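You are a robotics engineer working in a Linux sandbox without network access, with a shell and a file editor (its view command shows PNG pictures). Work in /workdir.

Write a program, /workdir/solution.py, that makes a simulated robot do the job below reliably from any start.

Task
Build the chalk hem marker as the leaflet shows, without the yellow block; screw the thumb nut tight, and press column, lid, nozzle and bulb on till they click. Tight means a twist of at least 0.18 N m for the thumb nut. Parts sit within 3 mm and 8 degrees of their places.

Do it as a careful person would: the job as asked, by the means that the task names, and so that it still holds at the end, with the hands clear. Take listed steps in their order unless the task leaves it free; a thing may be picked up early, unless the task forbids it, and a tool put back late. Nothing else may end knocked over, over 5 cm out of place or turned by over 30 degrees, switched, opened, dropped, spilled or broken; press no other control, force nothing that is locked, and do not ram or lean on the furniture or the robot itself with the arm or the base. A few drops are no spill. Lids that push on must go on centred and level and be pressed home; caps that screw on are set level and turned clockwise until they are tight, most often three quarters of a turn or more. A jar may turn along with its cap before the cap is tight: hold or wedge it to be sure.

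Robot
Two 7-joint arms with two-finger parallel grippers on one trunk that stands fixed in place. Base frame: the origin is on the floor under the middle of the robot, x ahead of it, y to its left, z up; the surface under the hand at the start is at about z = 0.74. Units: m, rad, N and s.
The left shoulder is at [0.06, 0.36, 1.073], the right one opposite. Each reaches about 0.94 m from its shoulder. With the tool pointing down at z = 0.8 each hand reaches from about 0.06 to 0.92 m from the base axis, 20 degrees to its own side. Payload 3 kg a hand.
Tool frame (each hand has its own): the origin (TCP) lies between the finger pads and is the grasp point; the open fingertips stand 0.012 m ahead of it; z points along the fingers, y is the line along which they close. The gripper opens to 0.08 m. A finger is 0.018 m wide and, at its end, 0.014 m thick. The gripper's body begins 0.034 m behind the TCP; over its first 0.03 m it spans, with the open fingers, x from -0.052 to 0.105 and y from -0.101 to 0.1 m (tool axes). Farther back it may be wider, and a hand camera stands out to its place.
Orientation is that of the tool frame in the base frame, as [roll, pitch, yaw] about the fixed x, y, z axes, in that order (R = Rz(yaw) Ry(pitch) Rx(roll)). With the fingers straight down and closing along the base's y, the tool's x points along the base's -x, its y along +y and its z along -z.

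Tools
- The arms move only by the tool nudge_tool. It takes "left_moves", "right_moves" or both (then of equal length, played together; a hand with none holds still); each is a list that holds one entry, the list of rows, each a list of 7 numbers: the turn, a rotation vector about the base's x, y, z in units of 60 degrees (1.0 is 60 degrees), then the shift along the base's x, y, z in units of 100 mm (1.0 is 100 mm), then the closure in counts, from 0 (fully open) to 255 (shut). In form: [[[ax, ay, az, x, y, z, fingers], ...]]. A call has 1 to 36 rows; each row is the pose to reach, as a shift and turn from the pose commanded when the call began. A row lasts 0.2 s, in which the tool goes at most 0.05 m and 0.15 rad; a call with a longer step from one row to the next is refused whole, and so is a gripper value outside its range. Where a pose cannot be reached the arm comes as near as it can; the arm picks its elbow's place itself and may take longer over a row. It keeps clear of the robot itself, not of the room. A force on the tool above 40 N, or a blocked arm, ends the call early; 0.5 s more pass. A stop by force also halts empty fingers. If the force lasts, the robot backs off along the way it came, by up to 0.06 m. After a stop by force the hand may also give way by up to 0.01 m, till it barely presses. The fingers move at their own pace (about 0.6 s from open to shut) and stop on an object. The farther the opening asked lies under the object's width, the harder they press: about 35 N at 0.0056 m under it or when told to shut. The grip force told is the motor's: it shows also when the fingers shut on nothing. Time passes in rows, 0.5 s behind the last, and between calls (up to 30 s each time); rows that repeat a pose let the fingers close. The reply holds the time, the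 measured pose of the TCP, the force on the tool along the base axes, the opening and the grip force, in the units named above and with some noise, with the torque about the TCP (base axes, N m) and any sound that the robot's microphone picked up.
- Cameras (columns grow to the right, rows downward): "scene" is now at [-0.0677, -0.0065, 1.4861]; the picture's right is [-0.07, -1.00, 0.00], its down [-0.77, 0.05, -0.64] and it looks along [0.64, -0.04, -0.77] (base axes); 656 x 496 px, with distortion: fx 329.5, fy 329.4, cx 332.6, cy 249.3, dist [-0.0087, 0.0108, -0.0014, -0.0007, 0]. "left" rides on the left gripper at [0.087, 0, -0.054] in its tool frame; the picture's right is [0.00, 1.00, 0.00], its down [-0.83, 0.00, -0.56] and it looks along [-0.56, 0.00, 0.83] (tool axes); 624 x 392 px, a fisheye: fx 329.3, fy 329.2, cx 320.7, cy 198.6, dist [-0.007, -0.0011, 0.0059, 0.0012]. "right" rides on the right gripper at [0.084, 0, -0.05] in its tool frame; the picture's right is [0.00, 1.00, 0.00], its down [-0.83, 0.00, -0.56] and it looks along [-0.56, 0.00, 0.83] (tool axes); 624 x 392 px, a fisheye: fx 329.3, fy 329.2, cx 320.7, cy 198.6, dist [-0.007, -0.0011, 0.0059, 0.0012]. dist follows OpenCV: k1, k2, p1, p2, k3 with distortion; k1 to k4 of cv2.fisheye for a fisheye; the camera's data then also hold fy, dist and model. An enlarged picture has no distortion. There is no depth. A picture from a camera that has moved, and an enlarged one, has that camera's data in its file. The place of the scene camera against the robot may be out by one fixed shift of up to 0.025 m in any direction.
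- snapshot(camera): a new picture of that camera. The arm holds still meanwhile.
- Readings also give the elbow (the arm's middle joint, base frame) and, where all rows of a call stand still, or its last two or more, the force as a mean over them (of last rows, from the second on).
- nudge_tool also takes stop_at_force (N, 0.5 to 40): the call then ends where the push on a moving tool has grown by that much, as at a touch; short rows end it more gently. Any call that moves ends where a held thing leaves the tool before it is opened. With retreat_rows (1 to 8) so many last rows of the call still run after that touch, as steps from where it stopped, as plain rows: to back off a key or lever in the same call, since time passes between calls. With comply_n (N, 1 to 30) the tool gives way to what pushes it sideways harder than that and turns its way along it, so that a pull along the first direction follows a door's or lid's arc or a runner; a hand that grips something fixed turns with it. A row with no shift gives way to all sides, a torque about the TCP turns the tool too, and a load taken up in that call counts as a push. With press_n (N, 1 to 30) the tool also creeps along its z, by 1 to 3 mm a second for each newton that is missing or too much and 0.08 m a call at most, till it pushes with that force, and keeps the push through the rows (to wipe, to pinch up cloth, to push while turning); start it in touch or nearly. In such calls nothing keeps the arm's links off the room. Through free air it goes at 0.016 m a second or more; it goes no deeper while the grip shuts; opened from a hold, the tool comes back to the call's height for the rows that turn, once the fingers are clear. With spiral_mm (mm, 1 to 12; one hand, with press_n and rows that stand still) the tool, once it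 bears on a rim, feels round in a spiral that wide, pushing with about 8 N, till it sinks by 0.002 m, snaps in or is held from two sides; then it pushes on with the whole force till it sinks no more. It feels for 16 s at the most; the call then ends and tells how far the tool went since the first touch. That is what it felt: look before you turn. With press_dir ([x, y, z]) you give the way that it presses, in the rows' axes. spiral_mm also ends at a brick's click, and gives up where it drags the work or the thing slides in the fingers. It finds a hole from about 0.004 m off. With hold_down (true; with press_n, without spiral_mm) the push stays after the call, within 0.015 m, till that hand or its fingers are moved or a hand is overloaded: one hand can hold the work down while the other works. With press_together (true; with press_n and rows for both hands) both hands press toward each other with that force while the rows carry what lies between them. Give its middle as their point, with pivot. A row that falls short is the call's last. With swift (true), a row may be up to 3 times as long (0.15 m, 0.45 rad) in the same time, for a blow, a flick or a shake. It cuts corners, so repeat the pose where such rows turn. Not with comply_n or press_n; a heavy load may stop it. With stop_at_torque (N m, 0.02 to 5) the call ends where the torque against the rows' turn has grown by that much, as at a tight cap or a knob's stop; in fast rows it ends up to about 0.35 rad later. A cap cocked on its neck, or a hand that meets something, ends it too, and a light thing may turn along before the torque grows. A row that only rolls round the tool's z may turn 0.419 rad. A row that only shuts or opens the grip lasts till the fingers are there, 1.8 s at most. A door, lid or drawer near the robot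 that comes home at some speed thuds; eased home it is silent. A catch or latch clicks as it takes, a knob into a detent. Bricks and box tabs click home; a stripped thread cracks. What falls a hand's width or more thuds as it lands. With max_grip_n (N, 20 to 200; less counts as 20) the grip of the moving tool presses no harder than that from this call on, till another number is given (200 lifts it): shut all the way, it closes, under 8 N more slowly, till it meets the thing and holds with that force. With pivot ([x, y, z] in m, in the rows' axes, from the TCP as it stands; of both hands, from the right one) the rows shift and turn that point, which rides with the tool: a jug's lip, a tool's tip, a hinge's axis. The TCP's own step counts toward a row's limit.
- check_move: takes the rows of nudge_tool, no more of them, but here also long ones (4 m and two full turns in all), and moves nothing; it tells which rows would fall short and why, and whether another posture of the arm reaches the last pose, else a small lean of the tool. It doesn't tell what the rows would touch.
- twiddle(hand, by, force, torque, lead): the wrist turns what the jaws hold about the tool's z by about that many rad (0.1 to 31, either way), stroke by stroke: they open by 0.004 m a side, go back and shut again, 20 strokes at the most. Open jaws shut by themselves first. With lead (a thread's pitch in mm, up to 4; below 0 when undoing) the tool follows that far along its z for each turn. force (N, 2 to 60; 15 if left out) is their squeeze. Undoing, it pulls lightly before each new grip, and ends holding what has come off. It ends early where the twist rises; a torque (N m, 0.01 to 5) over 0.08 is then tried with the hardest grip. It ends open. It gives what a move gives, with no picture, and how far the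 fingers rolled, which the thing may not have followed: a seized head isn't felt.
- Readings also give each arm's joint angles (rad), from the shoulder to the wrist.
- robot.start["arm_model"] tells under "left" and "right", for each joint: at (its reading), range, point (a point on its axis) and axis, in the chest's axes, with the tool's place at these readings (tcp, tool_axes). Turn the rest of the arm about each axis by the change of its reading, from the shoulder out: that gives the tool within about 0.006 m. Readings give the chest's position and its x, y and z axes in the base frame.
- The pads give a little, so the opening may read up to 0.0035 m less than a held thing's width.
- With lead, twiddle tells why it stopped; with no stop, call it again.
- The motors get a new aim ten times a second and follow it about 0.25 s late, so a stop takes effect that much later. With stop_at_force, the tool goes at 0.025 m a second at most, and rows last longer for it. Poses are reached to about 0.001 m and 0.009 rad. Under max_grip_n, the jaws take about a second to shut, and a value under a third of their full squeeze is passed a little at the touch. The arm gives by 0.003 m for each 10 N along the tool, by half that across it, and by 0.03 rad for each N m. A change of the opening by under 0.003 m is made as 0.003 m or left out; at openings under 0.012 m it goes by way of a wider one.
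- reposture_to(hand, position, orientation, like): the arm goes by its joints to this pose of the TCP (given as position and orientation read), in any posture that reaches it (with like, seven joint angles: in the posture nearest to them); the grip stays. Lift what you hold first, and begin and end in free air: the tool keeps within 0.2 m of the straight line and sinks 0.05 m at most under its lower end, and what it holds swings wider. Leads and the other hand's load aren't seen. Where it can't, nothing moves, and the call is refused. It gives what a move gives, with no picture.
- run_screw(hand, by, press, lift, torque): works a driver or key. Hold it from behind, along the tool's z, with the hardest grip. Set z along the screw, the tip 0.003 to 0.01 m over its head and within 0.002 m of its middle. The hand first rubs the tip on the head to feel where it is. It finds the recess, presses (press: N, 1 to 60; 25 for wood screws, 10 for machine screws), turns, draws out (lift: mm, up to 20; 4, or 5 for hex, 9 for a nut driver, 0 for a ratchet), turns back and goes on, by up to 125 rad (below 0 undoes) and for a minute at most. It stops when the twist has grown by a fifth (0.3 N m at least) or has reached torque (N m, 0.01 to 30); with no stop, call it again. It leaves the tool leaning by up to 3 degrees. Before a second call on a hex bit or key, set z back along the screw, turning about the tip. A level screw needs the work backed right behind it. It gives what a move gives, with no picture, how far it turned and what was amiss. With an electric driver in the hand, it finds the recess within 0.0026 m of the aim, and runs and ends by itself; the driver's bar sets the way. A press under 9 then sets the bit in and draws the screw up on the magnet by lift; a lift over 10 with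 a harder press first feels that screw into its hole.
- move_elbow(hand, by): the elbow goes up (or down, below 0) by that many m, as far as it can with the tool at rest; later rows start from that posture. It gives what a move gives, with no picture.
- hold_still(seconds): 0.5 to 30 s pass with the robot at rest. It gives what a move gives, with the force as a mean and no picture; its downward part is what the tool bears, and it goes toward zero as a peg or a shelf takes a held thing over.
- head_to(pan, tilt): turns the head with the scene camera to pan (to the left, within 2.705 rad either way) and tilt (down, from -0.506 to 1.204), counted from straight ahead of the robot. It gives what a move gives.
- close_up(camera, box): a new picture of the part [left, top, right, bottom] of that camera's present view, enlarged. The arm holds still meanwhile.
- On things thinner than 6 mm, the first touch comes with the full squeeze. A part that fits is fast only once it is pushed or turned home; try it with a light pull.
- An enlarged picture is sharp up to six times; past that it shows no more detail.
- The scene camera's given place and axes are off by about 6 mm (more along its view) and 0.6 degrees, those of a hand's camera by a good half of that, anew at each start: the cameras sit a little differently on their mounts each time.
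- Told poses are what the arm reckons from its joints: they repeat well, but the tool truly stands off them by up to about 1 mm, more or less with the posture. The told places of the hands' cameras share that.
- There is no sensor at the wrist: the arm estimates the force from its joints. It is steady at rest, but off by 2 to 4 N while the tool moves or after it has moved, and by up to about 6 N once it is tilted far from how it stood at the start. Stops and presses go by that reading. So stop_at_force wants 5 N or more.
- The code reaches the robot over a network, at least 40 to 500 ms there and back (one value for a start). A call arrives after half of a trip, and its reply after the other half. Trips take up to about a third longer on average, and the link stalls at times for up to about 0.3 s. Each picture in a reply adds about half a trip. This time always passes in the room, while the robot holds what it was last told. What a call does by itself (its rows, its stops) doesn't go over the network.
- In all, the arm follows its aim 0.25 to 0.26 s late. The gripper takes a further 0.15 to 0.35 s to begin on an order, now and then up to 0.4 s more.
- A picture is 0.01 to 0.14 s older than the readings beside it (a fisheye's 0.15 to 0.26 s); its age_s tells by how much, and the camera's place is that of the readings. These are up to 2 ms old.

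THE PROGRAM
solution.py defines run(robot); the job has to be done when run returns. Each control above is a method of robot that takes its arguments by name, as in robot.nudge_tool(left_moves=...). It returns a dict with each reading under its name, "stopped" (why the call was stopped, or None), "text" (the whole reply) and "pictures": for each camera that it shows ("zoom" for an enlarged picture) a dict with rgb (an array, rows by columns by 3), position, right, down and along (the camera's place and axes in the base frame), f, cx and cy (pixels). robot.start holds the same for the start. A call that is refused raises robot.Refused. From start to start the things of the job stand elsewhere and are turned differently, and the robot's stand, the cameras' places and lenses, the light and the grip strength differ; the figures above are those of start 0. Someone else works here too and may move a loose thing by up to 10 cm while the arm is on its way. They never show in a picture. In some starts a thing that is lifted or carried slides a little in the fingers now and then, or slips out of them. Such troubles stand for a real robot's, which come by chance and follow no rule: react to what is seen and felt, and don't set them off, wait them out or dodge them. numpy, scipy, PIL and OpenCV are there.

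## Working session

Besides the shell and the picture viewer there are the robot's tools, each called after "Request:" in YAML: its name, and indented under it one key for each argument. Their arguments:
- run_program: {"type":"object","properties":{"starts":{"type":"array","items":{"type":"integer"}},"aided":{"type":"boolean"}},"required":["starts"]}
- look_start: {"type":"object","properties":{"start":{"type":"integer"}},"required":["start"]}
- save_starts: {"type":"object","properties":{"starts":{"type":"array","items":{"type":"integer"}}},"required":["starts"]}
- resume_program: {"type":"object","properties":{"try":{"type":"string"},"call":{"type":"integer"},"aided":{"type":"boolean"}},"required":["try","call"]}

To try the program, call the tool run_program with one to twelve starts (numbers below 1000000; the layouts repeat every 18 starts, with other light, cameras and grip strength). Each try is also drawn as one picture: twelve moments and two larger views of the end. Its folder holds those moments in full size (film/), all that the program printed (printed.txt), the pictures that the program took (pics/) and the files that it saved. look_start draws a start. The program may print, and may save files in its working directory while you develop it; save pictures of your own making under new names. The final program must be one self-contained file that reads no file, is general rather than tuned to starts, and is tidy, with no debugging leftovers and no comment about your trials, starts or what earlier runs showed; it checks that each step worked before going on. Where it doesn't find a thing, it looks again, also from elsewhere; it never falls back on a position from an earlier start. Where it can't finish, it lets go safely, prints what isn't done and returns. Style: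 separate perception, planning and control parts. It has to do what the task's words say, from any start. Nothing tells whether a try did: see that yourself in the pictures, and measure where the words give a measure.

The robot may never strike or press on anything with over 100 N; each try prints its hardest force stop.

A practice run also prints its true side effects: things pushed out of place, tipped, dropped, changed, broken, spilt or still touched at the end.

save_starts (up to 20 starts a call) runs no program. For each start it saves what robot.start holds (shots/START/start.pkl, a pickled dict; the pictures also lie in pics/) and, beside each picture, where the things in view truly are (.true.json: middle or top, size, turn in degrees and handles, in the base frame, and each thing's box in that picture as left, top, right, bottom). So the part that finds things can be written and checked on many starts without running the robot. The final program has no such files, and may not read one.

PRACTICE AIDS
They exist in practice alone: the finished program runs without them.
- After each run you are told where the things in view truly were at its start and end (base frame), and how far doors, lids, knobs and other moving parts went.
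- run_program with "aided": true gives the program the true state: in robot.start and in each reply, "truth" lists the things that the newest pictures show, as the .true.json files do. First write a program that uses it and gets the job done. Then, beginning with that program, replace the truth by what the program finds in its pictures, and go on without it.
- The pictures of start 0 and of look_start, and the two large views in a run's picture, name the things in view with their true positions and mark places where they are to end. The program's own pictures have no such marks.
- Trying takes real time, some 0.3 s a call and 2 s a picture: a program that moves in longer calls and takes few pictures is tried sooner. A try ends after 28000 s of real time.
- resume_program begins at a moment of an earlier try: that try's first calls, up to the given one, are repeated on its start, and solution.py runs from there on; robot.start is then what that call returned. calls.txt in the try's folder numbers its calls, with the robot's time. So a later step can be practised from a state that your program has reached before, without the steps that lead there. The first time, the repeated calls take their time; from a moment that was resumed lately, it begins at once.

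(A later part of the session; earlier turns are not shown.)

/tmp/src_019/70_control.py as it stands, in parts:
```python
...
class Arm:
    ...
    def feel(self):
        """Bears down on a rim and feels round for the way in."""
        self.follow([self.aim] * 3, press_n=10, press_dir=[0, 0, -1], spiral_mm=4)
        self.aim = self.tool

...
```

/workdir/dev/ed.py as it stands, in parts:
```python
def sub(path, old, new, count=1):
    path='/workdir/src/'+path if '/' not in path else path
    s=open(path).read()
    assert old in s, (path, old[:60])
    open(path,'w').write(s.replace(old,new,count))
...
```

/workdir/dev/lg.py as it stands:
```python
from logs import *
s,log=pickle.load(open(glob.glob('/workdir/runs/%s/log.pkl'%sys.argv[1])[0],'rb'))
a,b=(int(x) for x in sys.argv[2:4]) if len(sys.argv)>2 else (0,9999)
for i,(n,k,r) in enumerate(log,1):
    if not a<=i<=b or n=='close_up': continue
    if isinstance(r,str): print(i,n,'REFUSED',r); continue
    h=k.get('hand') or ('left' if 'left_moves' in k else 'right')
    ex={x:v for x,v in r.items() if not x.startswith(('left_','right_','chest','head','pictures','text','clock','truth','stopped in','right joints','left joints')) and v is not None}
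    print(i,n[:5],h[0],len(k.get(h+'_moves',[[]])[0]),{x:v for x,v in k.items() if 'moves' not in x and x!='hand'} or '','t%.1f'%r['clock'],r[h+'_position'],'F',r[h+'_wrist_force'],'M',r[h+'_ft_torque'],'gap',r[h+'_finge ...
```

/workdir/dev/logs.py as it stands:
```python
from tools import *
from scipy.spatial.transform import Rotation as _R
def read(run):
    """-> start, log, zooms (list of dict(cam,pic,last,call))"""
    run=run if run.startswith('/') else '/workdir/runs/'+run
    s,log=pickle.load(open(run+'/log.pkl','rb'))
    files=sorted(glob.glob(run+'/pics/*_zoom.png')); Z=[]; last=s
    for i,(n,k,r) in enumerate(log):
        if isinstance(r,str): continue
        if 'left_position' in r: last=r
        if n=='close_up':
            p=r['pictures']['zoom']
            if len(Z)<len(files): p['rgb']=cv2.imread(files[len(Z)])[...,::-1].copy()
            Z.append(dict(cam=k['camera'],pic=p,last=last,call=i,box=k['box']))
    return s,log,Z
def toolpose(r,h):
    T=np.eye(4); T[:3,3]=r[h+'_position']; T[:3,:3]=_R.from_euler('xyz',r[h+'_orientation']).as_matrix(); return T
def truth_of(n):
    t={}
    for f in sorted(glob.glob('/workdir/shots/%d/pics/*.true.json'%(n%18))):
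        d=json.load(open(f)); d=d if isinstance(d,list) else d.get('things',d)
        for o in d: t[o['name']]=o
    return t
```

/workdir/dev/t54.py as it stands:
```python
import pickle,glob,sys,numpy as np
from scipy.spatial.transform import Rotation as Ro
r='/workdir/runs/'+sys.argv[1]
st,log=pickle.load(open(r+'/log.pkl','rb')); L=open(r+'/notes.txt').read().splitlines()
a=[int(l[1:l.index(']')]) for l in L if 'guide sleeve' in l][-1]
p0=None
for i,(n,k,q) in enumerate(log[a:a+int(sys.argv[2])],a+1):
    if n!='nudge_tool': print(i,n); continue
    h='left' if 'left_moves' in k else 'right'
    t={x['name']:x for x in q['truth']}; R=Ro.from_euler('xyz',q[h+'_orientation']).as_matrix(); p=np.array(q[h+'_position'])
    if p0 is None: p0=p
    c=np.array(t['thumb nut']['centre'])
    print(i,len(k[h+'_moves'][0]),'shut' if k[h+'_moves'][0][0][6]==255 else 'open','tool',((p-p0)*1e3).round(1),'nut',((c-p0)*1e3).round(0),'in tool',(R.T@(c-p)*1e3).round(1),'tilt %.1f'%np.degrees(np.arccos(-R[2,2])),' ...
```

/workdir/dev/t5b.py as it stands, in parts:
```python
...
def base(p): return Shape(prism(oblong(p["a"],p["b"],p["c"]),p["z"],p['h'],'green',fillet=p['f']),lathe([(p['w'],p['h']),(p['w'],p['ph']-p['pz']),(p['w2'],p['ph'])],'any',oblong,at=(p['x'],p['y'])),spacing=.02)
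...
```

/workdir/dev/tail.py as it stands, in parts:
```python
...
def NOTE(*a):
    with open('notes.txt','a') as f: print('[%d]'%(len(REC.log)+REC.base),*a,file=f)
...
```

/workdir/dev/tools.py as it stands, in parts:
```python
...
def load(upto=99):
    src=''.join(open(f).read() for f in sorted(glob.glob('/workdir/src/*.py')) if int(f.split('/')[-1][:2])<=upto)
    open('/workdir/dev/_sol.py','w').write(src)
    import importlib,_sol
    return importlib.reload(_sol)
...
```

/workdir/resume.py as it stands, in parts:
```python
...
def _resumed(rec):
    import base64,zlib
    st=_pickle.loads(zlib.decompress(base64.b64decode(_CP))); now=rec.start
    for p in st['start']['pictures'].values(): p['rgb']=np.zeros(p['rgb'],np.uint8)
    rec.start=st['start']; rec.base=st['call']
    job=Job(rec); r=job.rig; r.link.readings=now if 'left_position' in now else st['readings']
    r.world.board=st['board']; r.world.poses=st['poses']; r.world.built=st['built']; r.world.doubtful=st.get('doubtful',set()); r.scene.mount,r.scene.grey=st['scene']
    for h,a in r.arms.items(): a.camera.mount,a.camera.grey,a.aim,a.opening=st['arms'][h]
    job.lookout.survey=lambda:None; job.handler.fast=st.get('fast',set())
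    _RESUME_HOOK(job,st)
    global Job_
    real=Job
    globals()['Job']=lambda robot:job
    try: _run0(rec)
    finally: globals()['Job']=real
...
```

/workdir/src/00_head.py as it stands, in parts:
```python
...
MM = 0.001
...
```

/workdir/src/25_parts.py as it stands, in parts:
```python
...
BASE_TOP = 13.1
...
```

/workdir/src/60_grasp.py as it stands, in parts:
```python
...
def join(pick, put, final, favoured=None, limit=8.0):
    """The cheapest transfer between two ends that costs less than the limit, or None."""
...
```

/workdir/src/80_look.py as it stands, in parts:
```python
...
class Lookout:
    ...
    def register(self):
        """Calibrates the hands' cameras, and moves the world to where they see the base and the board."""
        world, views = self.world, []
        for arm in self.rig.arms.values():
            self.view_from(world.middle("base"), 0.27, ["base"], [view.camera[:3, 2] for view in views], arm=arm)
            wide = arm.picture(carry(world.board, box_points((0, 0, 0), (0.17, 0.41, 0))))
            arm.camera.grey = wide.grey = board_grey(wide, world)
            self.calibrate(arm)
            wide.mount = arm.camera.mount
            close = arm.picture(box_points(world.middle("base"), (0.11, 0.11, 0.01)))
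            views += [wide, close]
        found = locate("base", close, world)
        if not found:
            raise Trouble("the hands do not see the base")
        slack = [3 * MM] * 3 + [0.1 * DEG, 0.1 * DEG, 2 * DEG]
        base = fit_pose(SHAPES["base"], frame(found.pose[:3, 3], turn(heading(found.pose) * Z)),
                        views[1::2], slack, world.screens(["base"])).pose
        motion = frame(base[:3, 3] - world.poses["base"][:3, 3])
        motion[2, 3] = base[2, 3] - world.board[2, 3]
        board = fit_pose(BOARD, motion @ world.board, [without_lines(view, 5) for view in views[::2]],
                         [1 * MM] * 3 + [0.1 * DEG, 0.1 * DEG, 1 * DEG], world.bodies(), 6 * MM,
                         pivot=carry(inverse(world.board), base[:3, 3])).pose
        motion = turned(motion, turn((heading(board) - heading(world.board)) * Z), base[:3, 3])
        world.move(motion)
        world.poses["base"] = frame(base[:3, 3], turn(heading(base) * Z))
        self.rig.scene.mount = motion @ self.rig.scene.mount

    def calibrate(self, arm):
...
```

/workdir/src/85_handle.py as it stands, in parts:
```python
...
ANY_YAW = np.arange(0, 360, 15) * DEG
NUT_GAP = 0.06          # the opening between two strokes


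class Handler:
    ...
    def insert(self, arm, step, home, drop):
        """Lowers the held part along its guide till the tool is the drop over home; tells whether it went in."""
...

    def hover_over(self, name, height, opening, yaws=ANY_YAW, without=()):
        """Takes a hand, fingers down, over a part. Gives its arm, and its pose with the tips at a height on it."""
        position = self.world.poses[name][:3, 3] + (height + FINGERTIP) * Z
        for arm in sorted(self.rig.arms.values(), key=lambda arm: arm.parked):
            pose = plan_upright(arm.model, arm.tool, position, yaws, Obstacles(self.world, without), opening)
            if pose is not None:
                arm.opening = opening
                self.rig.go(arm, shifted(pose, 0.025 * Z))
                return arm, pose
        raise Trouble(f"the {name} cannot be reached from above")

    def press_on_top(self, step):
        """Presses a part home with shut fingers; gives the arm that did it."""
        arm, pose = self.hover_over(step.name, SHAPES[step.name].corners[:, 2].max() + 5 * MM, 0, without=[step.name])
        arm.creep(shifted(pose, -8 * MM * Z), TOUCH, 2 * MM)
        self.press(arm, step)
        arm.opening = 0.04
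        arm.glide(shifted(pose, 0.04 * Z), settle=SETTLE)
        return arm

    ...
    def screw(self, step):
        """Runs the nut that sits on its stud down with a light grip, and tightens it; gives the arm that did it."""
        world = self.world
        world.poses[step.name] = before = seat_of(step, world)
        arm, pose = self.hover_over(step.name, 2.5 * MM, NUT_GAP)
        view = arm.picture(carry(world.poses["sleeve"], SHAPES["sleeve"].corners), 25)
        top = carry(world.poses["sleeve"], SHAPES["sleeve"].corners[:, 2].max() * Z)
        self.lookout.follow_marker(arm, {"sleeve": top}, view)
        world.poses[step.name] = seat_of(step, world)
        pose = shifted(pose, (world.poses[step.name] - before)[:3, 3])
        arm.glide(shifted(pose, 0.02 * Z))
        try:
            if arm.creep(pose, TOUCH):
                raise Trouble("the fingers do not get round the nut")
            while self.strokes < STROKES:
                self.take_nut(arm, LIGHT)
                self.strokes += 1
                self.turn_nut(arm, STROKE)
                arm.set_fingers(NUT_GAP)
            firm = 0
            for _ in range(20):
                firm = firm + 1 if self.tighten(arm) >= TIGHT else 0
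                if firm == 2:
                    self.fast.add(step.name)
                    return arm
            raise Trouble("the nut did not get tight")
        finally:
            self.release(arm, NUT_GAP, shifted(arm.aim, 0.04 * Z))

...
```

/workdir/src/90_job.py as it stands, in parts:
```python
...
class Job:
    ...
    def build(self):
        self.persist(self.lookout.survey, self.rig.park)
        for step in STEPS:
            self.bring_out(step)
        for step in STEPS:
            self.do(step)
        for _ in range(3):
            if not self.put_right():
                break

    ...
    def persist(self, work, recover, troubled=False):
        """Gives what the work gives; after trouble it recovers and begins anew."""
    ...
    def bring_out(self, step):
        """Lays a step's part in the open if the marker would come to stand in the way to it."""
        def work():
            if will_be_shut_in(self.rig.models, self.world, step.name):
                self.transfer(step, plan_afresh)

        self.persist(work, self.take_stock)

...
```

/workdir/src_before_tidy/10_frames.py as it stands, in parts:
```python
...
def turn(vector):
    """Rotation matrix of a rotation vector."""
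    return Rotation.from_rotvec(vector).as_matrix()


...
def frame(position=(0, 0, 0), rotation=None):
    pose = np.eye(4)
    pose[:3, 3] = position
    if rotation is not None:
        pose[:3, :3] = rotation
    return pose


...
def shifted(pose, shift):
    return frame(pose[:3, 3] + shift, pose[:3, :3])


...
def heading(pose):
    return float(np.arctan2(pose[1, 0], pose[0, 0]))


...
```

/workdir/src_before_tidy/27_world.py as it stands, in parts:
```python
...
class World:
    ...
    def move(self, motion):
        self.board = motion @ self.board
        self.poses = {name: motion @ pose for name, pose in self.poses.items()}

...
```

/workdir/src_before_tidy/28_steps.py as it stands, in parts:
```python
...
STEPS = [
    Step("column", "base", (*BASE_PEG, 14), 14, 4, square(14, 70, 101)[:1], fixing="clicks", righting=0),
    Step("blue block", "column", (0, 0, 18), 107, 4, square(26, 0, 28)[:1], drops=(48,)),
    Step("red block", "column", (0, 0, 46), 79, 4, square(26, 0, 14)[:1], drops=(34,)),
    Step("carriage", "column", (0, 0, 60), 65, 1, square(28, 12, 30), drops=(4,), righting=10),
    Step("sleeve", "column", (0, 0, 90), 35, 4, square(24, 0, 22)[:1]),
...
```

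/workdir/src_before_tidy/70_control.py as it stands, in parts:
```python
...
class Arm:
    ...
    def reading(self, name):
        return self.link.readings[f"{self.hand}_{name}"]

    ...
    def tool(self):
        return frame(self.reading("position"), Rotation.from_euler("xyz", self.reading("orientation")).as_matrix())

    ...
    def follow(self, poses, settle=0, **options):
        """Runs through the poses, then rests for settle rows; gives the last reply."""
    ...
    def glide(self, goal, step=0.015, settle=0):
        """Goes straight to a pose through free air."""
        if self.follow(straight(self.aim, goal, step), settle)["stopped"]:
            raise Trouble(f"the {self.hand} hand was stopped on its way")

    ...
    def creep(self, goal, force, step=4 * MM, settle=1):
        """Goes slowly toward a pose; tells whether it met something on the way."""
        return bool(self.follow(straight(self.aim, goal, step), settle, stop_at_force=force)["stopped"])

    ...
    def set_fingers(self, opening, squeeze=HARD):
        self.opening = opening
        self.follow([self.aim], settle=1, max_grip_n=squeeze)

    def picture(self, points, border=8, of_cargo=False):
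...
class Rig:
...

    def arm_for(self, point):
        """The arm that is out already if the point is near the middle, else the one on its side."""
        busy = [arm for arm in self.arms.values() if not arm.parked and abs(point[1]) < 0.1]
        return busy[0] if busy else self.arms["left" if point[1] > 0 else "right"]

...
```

```bash
cd /workdir; cat > dev/t61.py <<'E'
import pickle,glob,numpy as np,collections
tot=collections.Counter()
for f in sorted(glob.glob('runs/02[1-6]_*/log.pkl')):
    s,log=pickle.load(open(f,'rb'))
    for i,(n,k,r) in enumerate(log):
        if 'max_grip_n' in k and not isinstance(r,str):
            h='left' if 'left_moves' in k else 'right'; c=k[h+'_moves'][0][0][6]; want=0.08*(1-c/255)
            gap,force=r[h+'_finger_gap'],r[h+'_finger_force']
            kind='shut' if c==255 else 'open'; tot[kind]+=1
            if (c==255 and force<15) or (c<255 and abs(gap-want)>0.002):
                tot[kind+' late']+=1; print(f.split('/')[1],i+1,kind,k['max_grip_n'],'gap',gap,'want %.4f'%want,'force',force,'dt %.1f'%(r['clock']-log[i-1][2]['clock']))
print(tot)
E
python3 dev/t61.py | tail -30; python3 dev/t54.py 023_start58 22 | cut -c1-170; grep -n "guide sleeve" runs/023_start58/notes.txt
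```

```text
021_start59 140 open 20 gap 0.0289 want 0.0229 force 18.8 dt 2.9
021_start59 141 open 20 gap 0.0289 want 0.0229 force 18.8 dt 1.7
021_start59 145 open 20 gap 0.0294 want 0.0229 force 19.1 dt 3.2
021_start59 146 open 20 gap 0.0289 want 0.0229 force 19.4 dt 2.2
021_start59 150 open 20 gap 0.0297 want 0.0229 force 20.2 dt 2.9
021_start59 151 open 20 gap 0.0289 want 0.0229 force 17.1 dt 1.8
021_start59 155 open 20 gap 0.0297 want 0.0229 force 19.4 dt 2.9
021_start59 156 open 20 gap 0.0289 want 0.0229 force 19.3 dt 2.2
021_start59 160 open 20 gap 0.0297 want 0.0229 force 19.8 dt 2.8
021_start59 161 open 20 gap 0.0289 want 0.0229 force 19.9 dt 2.2
021_start59 165 open 20 gap 0.0297 want 0.0229 force 19.0 dt 3.0
021_start59 166 open 20 gap 0.0294 want 0.0229 force 18.6 dt 1.7
021_start59 170 open 20 gap 0.0294 want 0.0229 force 17.9 dt 2.9
021_start59 171 open 20 gap 0.0294 want 0.0229 force 18.2 dt 1.7
021_start59 175 open 20 gap 0.0289 want 0.0229 force 17.8 dt 2.9
021_start59 176 open 20 gap 0.0286 want 0.0229 force 16.9 dt 1.7
021_start59 180 open 20 gap 0.0294 want 0.0229 force 18.1 dt 2.9
021_start59 181 open 20 gap 0.0294 want 0.0229 force 21.2 dt 2.2
021_start59 185 open 200 gap 0.0292 want 0.0229 force 30.5 dt 1.9
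021_start59 187 open 200 gap 0.0286 want 0.0229 force 28.4 dt 1.9
021_start59 190 open 20 gap 0.0294 want 0.0229 force 19.6 dt 2.9
021_start59 191 open 20 gap 0.0289 want 0.0229 force 17.8 dt 1.7
021_start59 195 open 200 gap 0.0286 want 0.0229 force 31.4 dt 2.1
021_start59 197 open 200 gap 0.0292 want 0.0229 force 32.5 dt 1.9
021_start59 199 open 200 gap 0.0294 want 0.0229 force 30.8 dt 2.0
021_start59 201 open 200 gap 0.0286 want 0.0229 force 28.5 dt 1.9
021_start59 203 open 200 gap 0.0289 want 0.0229 force 32.2 dt 1.9
023_start58 153 shut 20 gap 0.0 want 0.0000 force 9.3 dt 2.9
026_start105 136 shut 200 gap 0.0318 want 0.0000 force 0.3 dt 1.1
Counter({'open': 1544, 'shut': 722, 'open late': 308, 'shut late': 2})
281 1 open tool [0. 0. 0.] nut [  0.   1. -24.] in tool [-0.2  1.1 24.1] tilt 0.1 F [0.8, -1.4, 2.1] j7 0.38 base -54.0 0.06
282 7 open tool [ -0.3   0.7 -20.5] nut [  0.   1. -24.] in tool [-0.6  0.4  3.6] tilt 0.1 F [-0.5, -1.2, 1.3] j7 0.37 base -54.0 0.06
283 7 open tool [  0.3   0.3 -20.2] nut [  0.   1. -24.] in tool [-0.5 -0.7  3.9] tilt 0.2 F [-2.1, 0.7, 0.3] j7 -1.98 base -54.0 0.06
284 2 open tool [  0.2   0.7 -20. ] nut [  0.   1. -24.] in tool [ 0.2 -0.4  4.1] tilt 0.2 F [-0.6, -1.7, -0.5] j7 -2.65 base -54.0 0.06
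285 2 shut tool [  0.5   1.1 -20.4] nut [  0.   1. -24.] in tool [-0.2 -0.   3.7] tilt 0.2 F [-0.7, -0.6, 0.4] j7 -2.63 base -54.0 0.0296
286 6 shut tool [  0.2   0.9 -20.7] nut [  0.   1. -24.] in tool [-0.2  0.   3.4] tilt 0.1 F [-1.7, -2.3, 1.9] j7 -0.53 base -54.0 0.0296
287 5 shut tool [ -0.1   0.9 -21. ] nut [  0.   1. -24.] in tool [-0.1  0.4  3.1] tilt 0.1 F [1.1, -2.1, 0.6] j7 1.22 base -54.0 0.0296
288 2 open tool [ -0.1   0.9 -20.1] nut [  0.   1. -24.] in tool [-0.1  0.4  4. ] tilt 0.1 F [1.0, -2.6, 1.5] j7 1.22 base -54.0 0.0595
289 6 open tool [  0.1   0.5 -20.6] nut [  0.   1. -24.] in tool [-0.6 -0.   3.5] tilt 0.1 F [-0.3, 0.0, 1.1] j7 -0.85 base -54.0 0.0595
290 5 open tool [  0.    1.1 -20.2] nut [  0.   1. -24.] in tool [ 0.3 -0.   3.9] tilt 0.3 F [-0.8, -1.6, 0.9] j7 -2.57 base -54.0 0.0595
291 2 shut tool [  0.2   0.9 -20.3] nut [  0.   1. -24.] in tool [ 0.1 -0.2  3.8] tilt 0.3 F [-1.3, -0.9, 0.9] j7 -2.56 base -54.0 0.0296
292 6 shut tool [  0.1   1.1 -20.6] nut [  0.   1. -25.] in tool [-0.1 -0.2  4.5] tilt 0.2 F [-0.7, -1.4, -0.1] j7 -0.46 base -54.0 0.0296
293 5 shut tool [  0.    1.2 -20.9] nut [  0.   1. -25.] in tool [-0.2  0.2  4.2] tilt 0.2 F [-0.1, 0.4, -1.0] j7 1.29 base -54.0 0.0296
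294 2 open tool [  0.    1.1 -20.1] nut [  0.   1. -25.] in tool [-0.2  0.2  5. ] tilt 0.2 F [-0.3, -0.8, 2.5] j7 1.29 base -54.0 0.0595
295 6 open tool [  0.6   1.5 -20. ] nut [  0.   1. -25.] in tool [0.5 0.2 5.1] tilt 0.1 F [0.4, -1.3, 0.2] j7 -0.81 base -54.0 0.0595
296 5 open tool [  0.1   1.3 -20.1] nut [  0.   1. -25.] in tool [0.2 0.2 5. ] tilt 0.4 F [-0.8, -1.3, -1.1] j7 -2.54 base -54.0 0.0595
297 2 shut tool [  0.6   1.1 -19.9] nut [  0.   1. -25.] in tool [-0.3 -0.   5.2] tilt 0.1 F [-0.8, -2.2, -0.4] j7 -2.54 base -54.0 0.0296
298 6 shut tool [  0.1   0.9 -20.2] nut [  0.   1. -25.] in tool [-0.3 -0.   4.9] tilt 0.1 F [-1.6, -2.7, 1.3] j7 -0.44 base -54.0 0.0296
299 5 shut tool [  0.1   1.1 -20.5] nut [  0.   1. -26.] in tool [-0.1  0.2  5.6] tilt 0.1 F [0.3, 0.1, 0.6] j7 1.31 base -54.0 0.0296
300 2 open tool [  0.1   1.1 -20.5] nut [  0.   1. -26.] in tool [-0.1  0.2  5.6] tilt 0.1 F [-0.2, -1.8, 0.6] j7 1.31 base -54.0 0.0595
301 6 open tool [  0.3   0.5 -20. ] nut [  0.   1. -26.] in tool [-0.6  0.2  6.1] tilt 0.0 F [1.0, -1.3, 1.1] j7 -0.80 base -54.0 0.0595
302 5 open tool [  0.1   0.5 -20.6] nut [  0.   1. -26.] in tool [ 0.2 -0.6  5.5] tilt 0.3 F [0.4, -1.1, 0.3] j7 -2.55 base -54.0 0.0595
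57:[143] guide sleeve 0.98 108 d0.3 0.1 0.0 r-0.0 0.0 0.1
108:[280] guide sleeve 0.7 159 d0.5 -0.0 0.0 r0.0 -0.0 -0.1
```

```bash
cd /workdir; sed -i 's/\]\[-1\]$/][int(sys.argv[3]) if len(sys.argv)>3 else -1]/' dev/t54.py; python3 dev/t54.py 023_start58 12 0 | cut -c1-170; python3 dev/lg.py 023_start58 143 156 | cut -c1-150; python3 dev/t54.py 026_start105 14 0 | cut -c1-170; python3 dev/t54.py 026_start105 9 1 | cut -c1-170
```

```text
144 1 open tool [0. 0. 0.] nut [ -0.   2. -22.] in tool [ 2.  -0.4 22.2] tilt 0.2 F [-1.2, -0.3, 0.3] j7 -0.68 base -91.0 0.0595
145 7 open tool [  1.2   0.  -20.1] nut [ -0.   2. -22.] in tool [ 1.9 -1.6  2.1] tilt 0.1 F [-0.6, 1.1, -0.8] j7 -0.68 base -91.0 0.0595
146 5 open tool [  1.    0.  -19.6] nut [ -0.   2. -22.] in tool [0.5 2.3 2.6] tilt 0.2 F [-2.6, 0.3, -0.7] j7 1.15 base -91.0 0.0595
147 2 shut tool [  0.5   2.3 -20.4] nut [ -0.   2. -22.] in tool [1.  0.  1.8] tilt 0.1 F [-1.5, 5.0, -0.5] j7 1.15 base -91.0 0.0288
148 6 shut tool [ -1.9  -0.6 -20.6] nut [ -1.   2. -22.] in tool [ 2.5 -0.3  1.6] tilt 0.0 F [-5.4, 0.3, 0.1] j7 -0.96 base -91.0 0.0291
149 5 shut tool [ -0.2   0.7 -20.2] nut [ 22. -10. -22.] in tool [23.9 -4.3  2. ] tilt 0.3 F [-1.5, 0.0, -0.2] j7 -2.73 base -71.0 0.0
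150 2 open tool [  0.3   1.  -19.9] nut [ 22. -10. -22.] in tool [23.7 -3.7  2.3] tilt 0.3 F [-0.3, -0.2, -0.8] j7 -2.73 base -71.0 0.0598
151 7 open tool [ -1.1  -1.8 -19.5] nut [ 43.  35. -22.] in tool [18.4 54.   2.8] tilt 0.1 F [-0.5, -6.2, -1.1] j7 -0.35 base -52.0 0.0595
152 4 open tool [  0.7   1.4 -20.1] nut [ 43.  35. -23.] in tool [-49.2  21.3   3.3] tilt 0.2 F [-0.2, -0.7, -0.9] j7 1.00 base -52.0 0.0598
153 2 shut tool [  0.6   1.4 -20.5] nut [ 43.  35. -23.] in tool [-49.2  21.5   2.9] tilt 0.2 F [-0.5, -0.9, -1.0] j7 0.99 base -52.0 0.0
154 2 open tool [  0.6   1.4 -20.5] nut [ 43.  35. -23.] in tool [-49.2  21.5   2.9] tilt 0.2 F [-0.7, -0.7, -1.0] j7 0.99 base -52.0 0.0595
155 7 open tool [-0.2  1.2 19.6] nut [ 43.  35. -23.] in tool [-49.9  21.4  43. ] tilt 0.2 F [-1.4, 0.2, -0.7] j7 0.99 base -52.0 0.0595
144 nudge l 1  t291.4 [0.5954, -0.1009, 0.9082] F [-1.2, -0.3, 0.3] M [0.09, -0.09, 0.18] gap 0.0595 0.0  
145 nudge l 7 {'stop_at_force': 8} t293.4 [0.5966, -0.1009, 0.8881] F [-0.6, 1.1, -0.8] M [-0.17, 0.0, -0.11] gap 0.0595 0.1  
146 nudge l 5  t295.0 [0.5964, -0.1009, 0.8886] F [-2.6, 0.3, -0.7] M [0.19, -0.38, -0.08] gap 0.0595 0.0  
147 nudge l 2 {'max_grip_n': 20} t297.1 [0.5959, -0.0986, 0.8878] F [-1.5, 5.0, -0.5] M [-0.06, -0.08, -0.02] gap 0.0288 19.9  
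148 nudge l 6  t298.9 [0.5935, -0.1015, 0.8876] F [-5.4, 0.3, 0.1] M [0.3, -0.02, -0.04] gap 0.0291 20.5  
149 nudge l 5  t301.2 [0.5952, -0.1002, 0.888] F [-1.5, 0.0, -0.2] M [0.22, -0.09, -0.09] gap 0.0 25.6  {'stopped': 'stopped in row 5 (left hand): the
150 nudge l 2 {'max_grip_n': 200} t302.7 [0.5957, -0.0999, 0.8883] F [-0.3, -0.2, -0.8] M [0.31, -0.09, -0.02] gap 0.0598 0.1  
151 nudge l 7  t304.7 [0.5943, -0.1027, 0.8887] F [-0.5, -6.2, -1.1] M [0.37, 0.11, -0.28] gap 0.0595 0.1  
152 nudge l 4  t306.1 [0.5961, -0.0995, 0.8881] F [-0.2, -0.7, -0.9] M [0.23, -0.03, -0.06] gap 0.0598 0.1  
153 nudge l 2 {'max_grip_n': 20} t309.0 [0.596, -0.0995, 0.8877] F [-0.5, -0.9, -1.0] M [0.3, -0.06, -0.06] gap 0.0 9.3  
154 nudge l 2 {'max_grip_n': 200} t310.6 [0.596, -0.0995, 0.8877] F [-0.7, -0.7, -1.0] M [0.27, -0.07, -0.06] gap 0.0595 0.1  
155 nudge l 7  t312.6 [0.5952, -0.0997, 0.9278] F [-1.4, 0.2, -0.7] M [-0.12, -0.1, -0.3] gap 0.0595 0.0  
156 nudge l 19  t317.0 [0.6397, 0.4605, 1.0301] F [0.0, 0.7, -0.4] M [-0.02, -0.01, -0.04] gap 0.0595 0.0  
168 1 open tool [0. 0. 0.] nut [  3.  -0. -20.] in tool [ 3.   1.  20.5] tilt 0.1 F [0.6, -1.4, 0.0] j7 -2.09 base -89.0 0.0599
169 7 open tool [  0.1  -0.1 -20.2] nut [  3.  -0. -20.] in tool [3.  0.9 0.3] tilt 0.1 F [0.0, -1.4, 0.1] j7 -2.08 base -89.0 0.0599
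170 6 open tool [ -0.1  -0.5 -20.2] nut [  3.  -0. -20.] in tool [-2.5  2.2  0.3] tilt 0.2 F [-0.5, -1.3, 0.7] j7 -0.01 base -89.0 0.0599
171 3 open tool [  0.6   0.4 -20.2] nut [  3.  -0. -20.] in tool [-2.  -1.8  0.3] tilt 0.2 F [-0.5, 0.0, -0.6] j7 1.03 base -89.0 0.0599
172 move_elbow
173 2 shut tool [  0.7  -0.7 -19.8] nut [  3.  -0. -20.] in tool [-2.4 -0.8  0.7] tilt 0.1 F [0.2, -3.1, 2.0] j7 1.09 base -89.0 0.0289
174 6 shut tool [  1.9   1.4 -20.1] nut [  2.  -0. -20.] in tool [-1.5  0.6  0.4] tilt 0.1 F [5.5, 1.3, 0.2] j7 -0.99 base -89.0 0.0289
175 5 shut tool [ -1.2  -2.5 -20. ] nut [ -3.  -1. -20.] in tool [-2.  -0.3  0.5] tilt 0.2 F [1.3, -7.0, 0.1] j7 -2.73 base -92.0 0.0289
176 2 open tool [ -1.2  -2.7 -20. ] nut [ -3.  -1. -20.] in tool [-2.1 -0.5  0.5] tilt 0.2 F [0.7, -1.1, -0.6] j7 -2.73 base -92.0 0.0599
177 7 open tool [  0.4   0.5 -19.7] nut [ -3.  -1. -20.] in tool [-0.1 -3.6  0.8] tilt 0.1 F [0.0, -0.9, -0.3] j7 -0.37 base -92.0 0.0599
178 4 open tool [  0.8   0.4 -20.5] nut [ -3.  -1. -20.] in tool [ 3.9 -0.2  0. ] tilt 0.2 F [1.2, -0.7, -0.2] j7 0.99 base -92.0 0.0599
179 2 shut tool [  0.7   0.  -20.1] nut [ -3.  -1. -20.] in tool [3.7 0.1 0.4] tilt 0.3 F [3.5, -3.3, 0.9] j7 0.99 base -92.0 0.0296
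180 6 shut tool [ -1.6  -4.  -19.2] nut [  9.  18. -21.] in tool [24.2  2.5  2.2] tilt 0.4 F [-1.3, -3.9, -0.5] j7 -1.12 base -87.0 0.0
181 2 open tool [ -1.7  -3.8 -19.1] nut [  9.  18. -21.] in tool [24.1  2.7  2.3] tilt 0.3 F [-0.7, -1.9, -0.5] j7 -1.12 base -87.0 0.0599
196 1 open tool [0. 0. 0.] nut [ -2.  -0. -21.] in tool [ 2.  -0.3 20.7] tilt 0.3 F [1.1, 1.1, -0.9] j7 0.59 base -87.0 0.0599
197 7 open tool [ -0.8   0.3 -19.5] nut [ -2.  -0. -21.] in tool [ 1.3 -0.6  1.2] tilt 0.3 F [-0.5, 1.2, -0.5] j7 0.61 base -87.0 0.0599
198 6 open tool [ -0.4   0.4 -19.4] nut [ -2.  -0. -21.] in tool [-0.7  1.7  1.3] tilt 0.4 F [1.3, 0.0, -1.3] j7 -1.55 base -87.0 0.0599
199 3 open tool [ -0.7   0.1 -19.9] nut [ -2.  -0. -21.] in tool [-1.5 -0.1  0.8] tilt 0.3 F [1.1, 2.2, -1.3] j7 -2.60 base -87.0 0.0599
200 move_elbow
201 2 shut tool [ -0.9   0.3 -19.9] nut [ -2.  -0. -21.] in tool [-1.3  0.2  0.8] tilt 0.2 F [2.3, -0.1, 1.3] j7 -2.81 base -87.0 0.0292
202 6 shut tool [ -1.2  -2.4 -20.3] nut [  7.  20. -21.] in tool [-23.5   0.    0.2] tilt 0.6 F [0.3, 1.6, -1.1] j7 -0.66 base -87.0 0.0
203 2 open tool [ -1.2  -2.4 -20.3] nut [  7.  20. -21.] in tool [-23.5  -0.    0.2] tilt 0.6 F [0.7, 2.9, -1.0] j7 -0.66 base -87.0 0.0596
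204 7 open tool [-1.2 -2.6 19.8] nut [  7.  20. -21.] in tool [-24.1   0.2  40.3] tilt 0.6 F [0.9, 1.6, -0.2] j7 -0.67 base -87.0 0.0596
```

```bash
cd /workdir; cat > dev/t62.py <<'E'
import pickle,glob,numpy as np,sys
from scipy.spatial.transform import Rotation as Ro
for f in sorted(sum((glob.glob('runs/%s/log.pkl'%p) for p in sys.argv[1:]),[])):
    s,log=pickle.load(open(f,'rb')); out=[]
    for i,(n,k,r) in enumerate(log):
        if k.get('max_grip_n')==20 and not isinstance(r,str):
            h='left' if 'left_moves' in k else 'right'
            if k[h+'_moves'][0][0][6]!=255: continue
            q=log[i-1][2]; t={x['name']:x for x in q['truth']}
            if 'thumb nut' not in t: continue
            R=Ro.from_euler('xyz',q[h+'_orientation']).as_matrix(); c=np.array(t['thumb nut']['centre']); off=R.T@(c-q[h+'_position'])*1e3
            if np.hypot(*off[:2])>15: continue
            after=[x[2] for x in log[i+1:i+3] if not isinstance(x[2],str) and h+'_finger_gap' in x[2]]
            lost=any(a[h+'_finger_gap']<0.02 for a in after); z=min(a[h+'_position'][2] for a in after+[r])
            out.append('%s%.1f,%.1f z%.1f F%.0f%s'%(h[0],off[0],off[1],z*1e3-880,max(np.hypot(*a[h+'_wrist_force'][:2]) for a in after),' LOST' if lost else ''))
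    print(f.split('/')[1][4:],' | '.join(out[:4]+[o for o in out[4:] if 'LOST' in o]))
E
python3 dev/t62.py '023_*' '026_*' '022_*'
```

```text
start36 l-0.3,-0.1 z8.4 F3 | l-0.2,-0.7 z8.4 F3 | l0.1,-0.4 z8.5 F2 | l0.1,-0.4 z8.5 F2
start38 l2.5,-0.3 z9.0 F7 | l1.9,0.2 z9.0 F3 | l0.4,-0.1 z9.3 F2 | l0.4,0.0 z9.0 F2
start40 l0.1,-0.1 z9.4 F5 | l0.1,-0.1 z9.4 F2 | l1.0,0.4 z9.6 F2 | l1.0,-0.3 z9.6 F1
start43 l-0.5,0.7 z9.2 F1 | l-0.5,0.2 z9.1 F1 | l-0.8,0.1 z8.8 F3 | l-0.8,0.2 z8.8 F0
start47 l0.4,-0.3 z8.7 F2 | l0.3,0.2 z8.7 F2 | l1.0,0.1 z8.7 F2 | l1.0,0.1 z8.7 F2
start59 l0.1,0.3 z8.7 F4 | l0.1,0.1 z8.7 F1 | l0.2,0.2 z8.3 F2 | l0.1,-0.0 z8.3 F1
start54 l-1.8,-2.7 z9.0 F6 | l2.6,-1.5 z8.7 F8 | l2.5,-2.1 z8.4 F6 | l2.5,-2.3 z8.9 F7
start55 l2.8,1.6 z7.9 F6 | l0.9,-0.7 z8.2 F6 | l1.3,-0.6 z7.6 F5 | l3.0,-0.2 z8.0 F8
start56 l-1.1,0.9 z8.6 F3 | l1.1,-0.8 z8.3 F3 | l0.5,-0.1 z8.1 F2 | l0.8,-0.5 z8.3 F3
start57 l3.0,0.3 z8.5 F5 | l0.8,-1.1 z9.3 F8 | l0.7,-0.8 z9.3 F6 | l1.8,-0.9 z9.0 F6
start58 l0.5,2.3 z7.6 F5 LOST | r0.2,-0.4 z8.1 F3 | r0.3,-0.0 z8.2 F2 | r0.2,0.2 z8.6 F3
start60 l-1.3,-1.6 z9.8 F9 | l-2.1,-0.8 z9.7 F8 | l-2.7,-0.6 z9.6 F8 | l-4.1,1.0 z9.7 F7
start61 l-0.2,0.8 z9.9 F3 | l-0.1,0.9 z10.3 F2 | l0.4,0.5 z10.5 F2 | l0.8,0.3 z10.3 F2
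start62 l0.3,3.1 z7.5 F6 | l-1.3,2.4 z7.5 F5 | l-1.4,2.2 z7.7 F8 | l-0.3,1.7 z7.6 F6
start63 l0.6,1.9 z7.9 F5 | l1.7,0.3 z7.8 F7 | l-1.6,1.2 z7.7 F4 | l0.1,1.3 z7.9 F9
start66 l-1.0,-2.0 z8.1 F7 | l3.6,-1.9 z7.5 F10 | l-0.9,-1.4 z8.0 F7 | l0.8,-1.2 z7.9 F6
start103 l-2.2,1.4 z8.8 F5 | l-1.6,1.6 z8.7 F2 | l-0.5,0.6 z8.3 F2 | l-0.1,-0.2 z8.9 F4
start105 l-2.4,-1.7 z6.4 F7 | l3.9,-0.2 z6.4 F4 LOST | r-1.4,0.7 z5.4 F3 LOST | r-2.3,0.4 z5.8 F1 LOST | r-0.6,0.3 z5.6 F1 LOST | r-1.4,0.7 z6.1 F5 LOST
```

```bash
cd /workdir; python3 - <<'E'
import sys; sys.path.insert(0,'dev')
from ed import *
sub('85_handle.py','''    def hover_over(self, name, height, opening, yaws=ANY_YAW, without=()):
''','''    def hover_over(self, name, height, opening, yaws=ANY_YAW, without=(), arms=None):
''')
sub('85_handle.py','''        for arm in sorted(self.rig.arms.values(), key=lambda arm: arm.parked):
            pose = plan_upright''','''        for arm in arms or self.rig.readiest():
            pose = plan_upright''')
sub('70_control.py','''    def arm_for(self, point):
''','''    def readiest(self):
        """Both arms; one that is out already comes first."""
        return sorted(self.arms.values(), key=lambda arm: arm.parked)

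    def arm_for(self, point):
''')
sub('85_handle.py','''    def press_on_top(self, step):
''','''    def gauge_height(self):
        """Touches the base with each hand, and brings the world to the height that they feel."""
        errors = []
        for arm in self.rig.readiest():
            try:
                _, pose = self.hover_over("base", BASE_TOP * MM, 0, without=["base"], arms=[arm])
            except Trouble:
                continue
            arm.glide(shifted(pose, 8 * MM * Z), 0.01)
            if arm.creep(shifted(pose, -8 * MM * Z), 6, 1 * MM):
                errors.append((arm.tool - pose)[2, 3])
            NOTE("touch", arm.hand, errors, arm.tool[2, 3], arm.reading("wrist_force"))
            NOTE("touch press", arm.follow([arm.aim] * 6, press_n=6) and arm.tool[2, 3], arm.reading("wrist_force"), setattr(arm, "aim", arm.tool))
            arm.glide(shifted(pose, 0.04 * Z))
        errors = [error for error in errors if abs(error) < 6 * MM]
        if errors:
            self.rig.move_world(frame(np.mean(errors) * Z))

    def press_on_top(self, step):
''')
sub('70_control.py','''    def readiest(self):
''','''    def move_world(self, motion):
        """Corrects all that was seen, and the place from which the scene camera saw it."""
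        self.world.move(motion)
        self.scene.mount = motion @ self.scene.mount

    def readiest(self):
''')
sub('80_look.py','''        world.move(motion)
        world.poses["base"] = frame(base[:3, 3], turn(heading(base) * Z))
        self.rig.scene.mount = motion @ self.rig.scene.mount
''','''        self.rig.move_world(motion)
        world.poses["base"] = frame(base[:3, 3], turn(heading(base) * Z))
''')
sub('90_job.py','''        for step in STEPS:
            self.bring_out(step)
''','''        self.persist(self.handler.gauge_height, self.lookout.refresh)
        for step in STEPS:
            self.bring_out(step)
''')
sub('85_handle.py','self.hover_over(step.name, 2.5 * MM, NUT_GAP)','self.hover_over(step.name, NUT_HOLD, NUT_GAP)')
sub('85_handle.py','''NUT_GAP = 0.06          # the opening between two strokes
''','''NUT_GAP = 0.06          # the opening between two strokes
NUT_HOLD = 4 * MM       # how far the fingertips stay over the sleeve, whose corners stand out from the nut
''')
sub('70_control.py','''        self.opening = opening
        self.follow([self.aim], settle=1, max_grip_n=squeeze)
''','''        """Opens the fingers, or shuts them till they press; waits for them if they are late."""
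        self.opening = opening
        for _ in range(3):
            self.follow([self.aim], settle=1, max_grip_n=squeeze)
            if self.gap > opening - 3.5 * MM if opening else self.reading("finger_force") > 2:
                break
''')
E
cat > dev/only_survey.py <<'E'
def _b(self):
    self.persist(self.lookout.survey, self.rig.park); NOTE('board before',self.world.board[2,3])
    self.handler.gauge_height(); NOTE('board after',self.world.board[2,3])
Job.build=_b
E
sed -i 's/job.lookout.survey=lambda:None;/job.lookout.survey=job.handler.gauge_height=lambda:None;/' resume.py
./build.sh dev/tail.py dev/only_survey.py
```

```text
(no output)
```

Request:
run_program:
  starts: [105,61,36,40]
  aided: true

```text
start 105: the program ran to its end; ended at 78 s after 33 calls; force stops 0; side effects: none; picture: runs/027_start105/film.png
truly, at the start (base frame, m): hem marker base middle [0.54, -0.049, 0.763], turned -88.0 degrees; blue gauge block middle [0.478, 0.262, 0.763], turned 135.0 degrees; red gauge block middle [0.32, 0.222, 0.752], turned -176.0 degrees; marker carriage middle [0.374, -0.037, 0.764], turned -14.0 degrees; top sleeve middle [0.326, 0.053, 0.757], turned 138.0 degrees; chalk jar middle [0.413, 0.079, 0.77], turned -24.0 degrees; chalk sieve middle [0.495, -0.421, 0.755], turned 137.0 degrees; feed pipe middle [0.588, -0.367, 0.759], turned 87.0 degrees; scale column middle [0.585, 0.103, 0.811], turned -88.0 degrees; thumb nut middle [0.607, 0.258, 0.754], turned 143.0 degrees; jar lid middle [0.516, -0.291, 0.756], turned 162.0 degrees; fan nozzle middle [0.413, -0.301, 0.76], turned 93.0 degrees; puffer bulb middle [0.377, -0.169, 0.766], turned -152.0 degrees; yellow gauge block middle [0.582, 0.193, 0.759], turned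 -78.0 degrees; hem marker work board middle [0.5, -0.05, 0.75], turned -88.0 degrees; hem marker leaflet middle [0.848, -0.099, 0.873], turned -105.0 degrees
truly, at the end (base frame, m): hem marker base middle [0.54, -0.049, 0.763], turned -88.0 degrees; blue gauge block middle [0.478, 0.262, 0.763], turned 135.0 degrees; red gauge block middle [0.32, 0.222, 0.752], turned -176.0 degrees; marker carriage middle [0.374, -0.037, 0.764], turned -14.0 degrees; top sleeve middle [0.326, 0.053, 0.757], turned 138.0 degrees; chalk jar middle [0.413, 0.079, 0.77], turned -24.0 degrees; chalk sieve middle [0.495, -0.421, 0.755], turned 137.0 degrees; feed pipe middle [0.588, -0.367, 0.759], turned 87.0 degrees; scale column middle [0.585, 0.103, 0.811], turned -88.0 degrees; thumb nut middle [0.607, 0.258, 0.754], turned 143.0 degrees; jar lid middle [0.516, -0.291, 0.756], turned 162.0 degrees; fan nozzle middle [0.413, -0.301, 0.76], turned 93.0 degrees; puffer bulb middle [0.377, -0.169, 0.766], turned -153.0 degrees; yellow gauge block middle [0.582, 0.193, 0.759], turned -78.0 degrees
Not done; not fitted: column, blue block, red block, carriage, sleeve, nut, jar, sieve, lid, nozzle, pipe, bulb.
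real 165 s, cpu 21 s

start 61: the program ran to its end; ended at 69 s after 33 calls; force stops 0; side effects: none; picture: runs/027_start61/film.png
truly, at the start (base frame, m): hem marker base middle [0.563, 0.028, 0.763], turned 33.0 degrees; blue gauge block middle [0.733, 0.172, 0.763], turned -42.0 degrees; red gauge block middle [0.671, 0.244, 0.756], turned -44.0 degrees; marker carriage middle [0.5, -0.19, 0.764], turned 1.0 degrees; top sleeve middle [0.751, 0.007, 0.76], turned 163.0 degrees; chalk jar middle [0.614, -0.21, 0.77], turned 100.0 degrees; chalk sieve middle [0.745, -0.355, 0.755], turned 114.0 degrees; feed pipe middle [0.462, -0.262, 0.755], turned 98.0 degrees; scale column middle [0.687, 0.106, 0.811], turned -87.0 degrees; thumb nut middle [0.592, 0.222, 0.754], turned 83.0 degrees; jar lid middle [0.501, -0.382, 0.756], turned -25.0 degrees; fan nozzle middle [0.626, -0.353, 0.76], turned 73.0 degrees; puffer bulb middle [0.746, 0.11, 0.766], turned -38.0 degrees; yellow gauge block middle [0.682, 0.196, 0.759], turned -77.0 degrees; hem marker work board middle [0.605, -0.049, 0.75], turned -87.0 degrees
truly, at the end (base frame, m): hem marker base middle [0.563, 0.028, 0.763], turned 33.0 degrees; blue gauge block middle [0.733, 0.172, 0.763], turned -42.0 degrees; red gauge block middle [0.671, 0.244, 0.756], turned -44.0 degrees; marker carriage middle [0.5, -0.19, 0.764], turned 1.0 degrees; top sleeve middle [0.751, 0.007, 0.76], turned 163.0 degrees; chalk jar middle [0.614, -0.21, 0.77], turned 100.0 degrees; chalk sieve middle [0.745, -0.355, 0.755], turned 114.0 degrees; feed pipe middle [0.462, -0.263, 0.755], turned 99.0 degrees; scale column middle [0.687, 0.106, 0.811], turned -87.0 degrees; thumb nut middle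 [0.592, 0.222, 0.754], turned 83.0 degrees; jar lid middle [0.501, -0.382, 0.756], turned -25.0 degrees; fan nozzle middle [0.626, -0.353, 0.76], turned 73.0 degrees; puffer bulb middle [0.746, 0.11, 0.766], turned -38.0 degrees; yellow gauge block middle [0.682, 0.196, 0.759], turned -77.0 degrees
Not done; not fitted: column, blue block, red block, carriage, sleeve, nut, jar, sieve, lid, nozzle, pipe, bulb.
real 163 s, cpu 21 s

start 36: the program ran to its end; ended at 76 s after 33 calls; force stops 0; side effects: none; picture: runs/027_start36/film.png
truly, at the start (base frame, m): hem marker base middle [0.588, -0.028, 0.763], turned -90.0 degrees; blue gauge block middle [0.426, 0.265, 0.763], turned -176.0 degrees; red gauge block middle [0.635, 0.377, 0.754], turned -15.0 degrees; marker carriage middle [0.436, -0.014, 0.764], turned -43.0 degrees; top sleeve middle [0.685, 0.12, 0.76], turned -51.0 degrees; chalk jar middle [0.408, -0.127, 0.77], turned -161.0 degrees; chalk sieve middle [0.588, -0.304, 0.755], turned -50.0 degrees; feed pipe middle [0.403, -0.281, 0.759], turned 5.0 degrees; scale column middle [0.638, 0.122, 0.811], turned -90.0 degrees; thumb nut middle [0.523, 0.216, 0.754], turned 164.0 degrees; jar lid middle [0.422, -0.385, 0.756], turned 82.0 degrees; fan nozzle middle [0.672, -0.379, 0.76], turned 112.0 degrees; puffer bulb middle [0.693, -0.125, 0.766], turned 142.0 degrees; yellow gauge block middle [0.638, 0.212, 0.759], turned -80.0 degrees; hem marker work board middle [0.548, -0.028, 0.75], turned -90.0 degrees; hem marker leaflet middle [0.853, 0.059, 0.873], turned -85.0 degrees
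truly, at the end (base frame, m): hem marker base middle [0.588, -0.028, 0.763], turned -90.0 degrees; blue gauge block middle [0.426, 0.265, 0.763], turned -176.0 degrees; red gauge block middle [0.636, 0.383, 0.752], turned -4.0 degrees; marker carriage middle [0.436, -0.014, 0.764], turned -43.0 degrees; top sleeve middle [0.685, 0.12, 0.76], turned -51.0 degrees; chalk jar middle [0.408, -0.127, 0.77], turned -161.0 degrees; chalk sieve middle [0.588, -0.304, 0.755], turned -50.0 degrees; feed pipe middle [0.403, -0.281, 0.759], turned 5.0 degrees; scale column middle [0.638, 0.122, 0.811], turned -90.0 degrees; thumb nut middle [0.523, 0.216, 0.754], turned 164.0 degrees; jar lid middle [0.422, -0.385, 0.756], turned 82.0 degrees; fan nozzle middle [0.672, -0.379, 0.76], turned 112.0 degrees; puffer bulb middle [0.693, -0.125, 0.766], turned 142.0 degrees; yellow gauge block middle [0.638, 0.212, 0.759], turned -80.0 degrees
Not done; not fitted: column, blue block, red block, carriage, sleeve, nut, jar, sieve, lid, nozzle, pipe, bulb.
real 162 s, cpu 21 s

start 40: the program ran to its end; ended at 72 s after 33 calls; force stops 0; side effects: none; picture: runs/027_start40/film.png
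truly, at the start (base frame, m): hem marker base middle [0.583, -0.05, 0.763], turned -91.0 degrees; blue gauge block middle [0.674, 0.311, 0.763], turned 129.0 degrees; red gauge block middle [0.565, 0.168, 0.756], turned 99.0 degrees; marker carriage middle [0.419, -0.07, 0.764], turned 157.0 degrees; top sleeve middle [0.394, 0.065, 0.76], turned -103.0 degrees; chalk jar middle [0.53, -0.166, 0.77], turned -122.0 degrees; chalk sieve middle [0.589, -0.368, 0.755], turned 57.0 degrees; feed pipe middle [0.508, -0.348, 0.759], turned -8.0 degrees; scale column middle [0.637, 0.099, 0.811], turned -91.0 degrees; thumb nut middle [0.713, 0.194, 0.753], turned 40.0 degrees; jar lid middle [0.433, -0.424, 0.756], turned -71.0 degrees; fan nozzle middle [0.503, -0.426, 0.76], turned -158.0 degrees; puffer bulb middle [0.698, 0.12, 0.766], turned -91.0 degrees; yellow gauge block middle [0.638, 0.189, 0.759], turned -81.0 degrees; hem marker work board middle [0.543, -0.05, 0.75], turned -91.0 degrees; hem marker leaflet middle [0.877, -0.001, 0.873], turned -96.0 degrees
truly, at the end (base frame, m): hem marker base middle [0.584, -0.05, 0.763], turned -91.0 degrees; blue gauge block middle [0.674, 0.311, 0.763], turned 129.0 degrees; red gauge block middle [0.565, 0.168, 0.756], turned 99.0 degrees; marker carriage middle [0.419, -0.07, 0.764], turned 157.0 degrees; top sleeve middle [0.394, 0.065, 0.76], turned -103.0 degrees; chalk jar middle [0.53, -0.166, 0.77], turned -122.0 degrees; chalk sieve middle [0.589, -0.368, 0.755], turned 57.0 degrees; feed pipe middle [0.508, -0.348, 0.759], turned -8.0 degrees; scale column middle [0.637, 0.099, 0.811], turned -91.0 degrees; thumb nut middle [0.713, 0.194, 0.753], turned 40.0 degrees; jar lid middle [0.433, -0.424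, 0.756], turned -71.0 degrees; fan nozzle middle [0.503, -0.426, 0.76], turned -158.0 degrees; puffer bulb middle [0.698, 0.12, 0.766], turned -91.0 degrees; yellow gauge block middle [0.638, 0.189, 0.759], turned -81.0 degrees
Not done; not fitted: column, blue block, red block, carriage, sleeve, nut, jar, sieve, lid, nozzle, pipe, bulb.
real 159 s, cpu 21 s
```

```bash
cd /workdir; for r in runs/027_*; do echo $r; grep -v camera $r/notes.txt; done
```

```text
runs/027_start105
[21] board before 0.7460255278749385
[24] touch right [0.004074472125061512] 0.7752 [0.5, 2.2, -0.2]
[25] touch press 0.7751 [-1.7, 0.7, 6.7] None
[30] touch left [0.004074472125061512, 0.0028744721250615335] 0.774 [0.0, 0.2, 0.6]
[31] touch press 0.774 [1.1, 0.5, 3.9] None
[32] board after 0.7495
runs/027_start36
[21] board before 0.7474661114159411
[24] touch right [0.0027338885840588745] 0.7753 [-0.8, -0.4, 0.9]
[25] touch press 0.7752 [-3.2, -2.2, 7.4] None
[30] touch left [0.0027338885840588745, 0.0026338885840588855] 0.7752 [-1.3, -0.8, 0.6]
[31] touch press 0.7751 [-4.2, 1.2, 6.9] None
[32] board after 0.75015
runs/027_start40
[21] board before 0.7491699775246425
[24] touch right [0.0008300224753574614] 0.7751 [2.7, 0.5, -0.4]
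[25] touch press 0.775 [1.1, -0.7, 4.1] None
[30] touch left [0.0008300224753574614, 0.0007300224753574724] 0.775 [-0.8, 2.1, 0.5]
[31] touch press 0.775 [-3.1, 4.1, 6.3] None
[32] board after 0.74995
runs/027_start61
[21] board before 0.7498141267667965
[24] touch right [0.0004858732332034821] 0.7754 [1.5, 0.4, 0.9]
[25] touch press 0.7754 [-0.8, -1.6, 7.1] None
[30] touch left [0.0004858732332034821, 0.00068587323320346] 0.7756 [1.2, -1.1, 2.5]
[31] touch press 0.7755 [-0.4, -0.1, 7.4] None
[32] board after 0.7504
```

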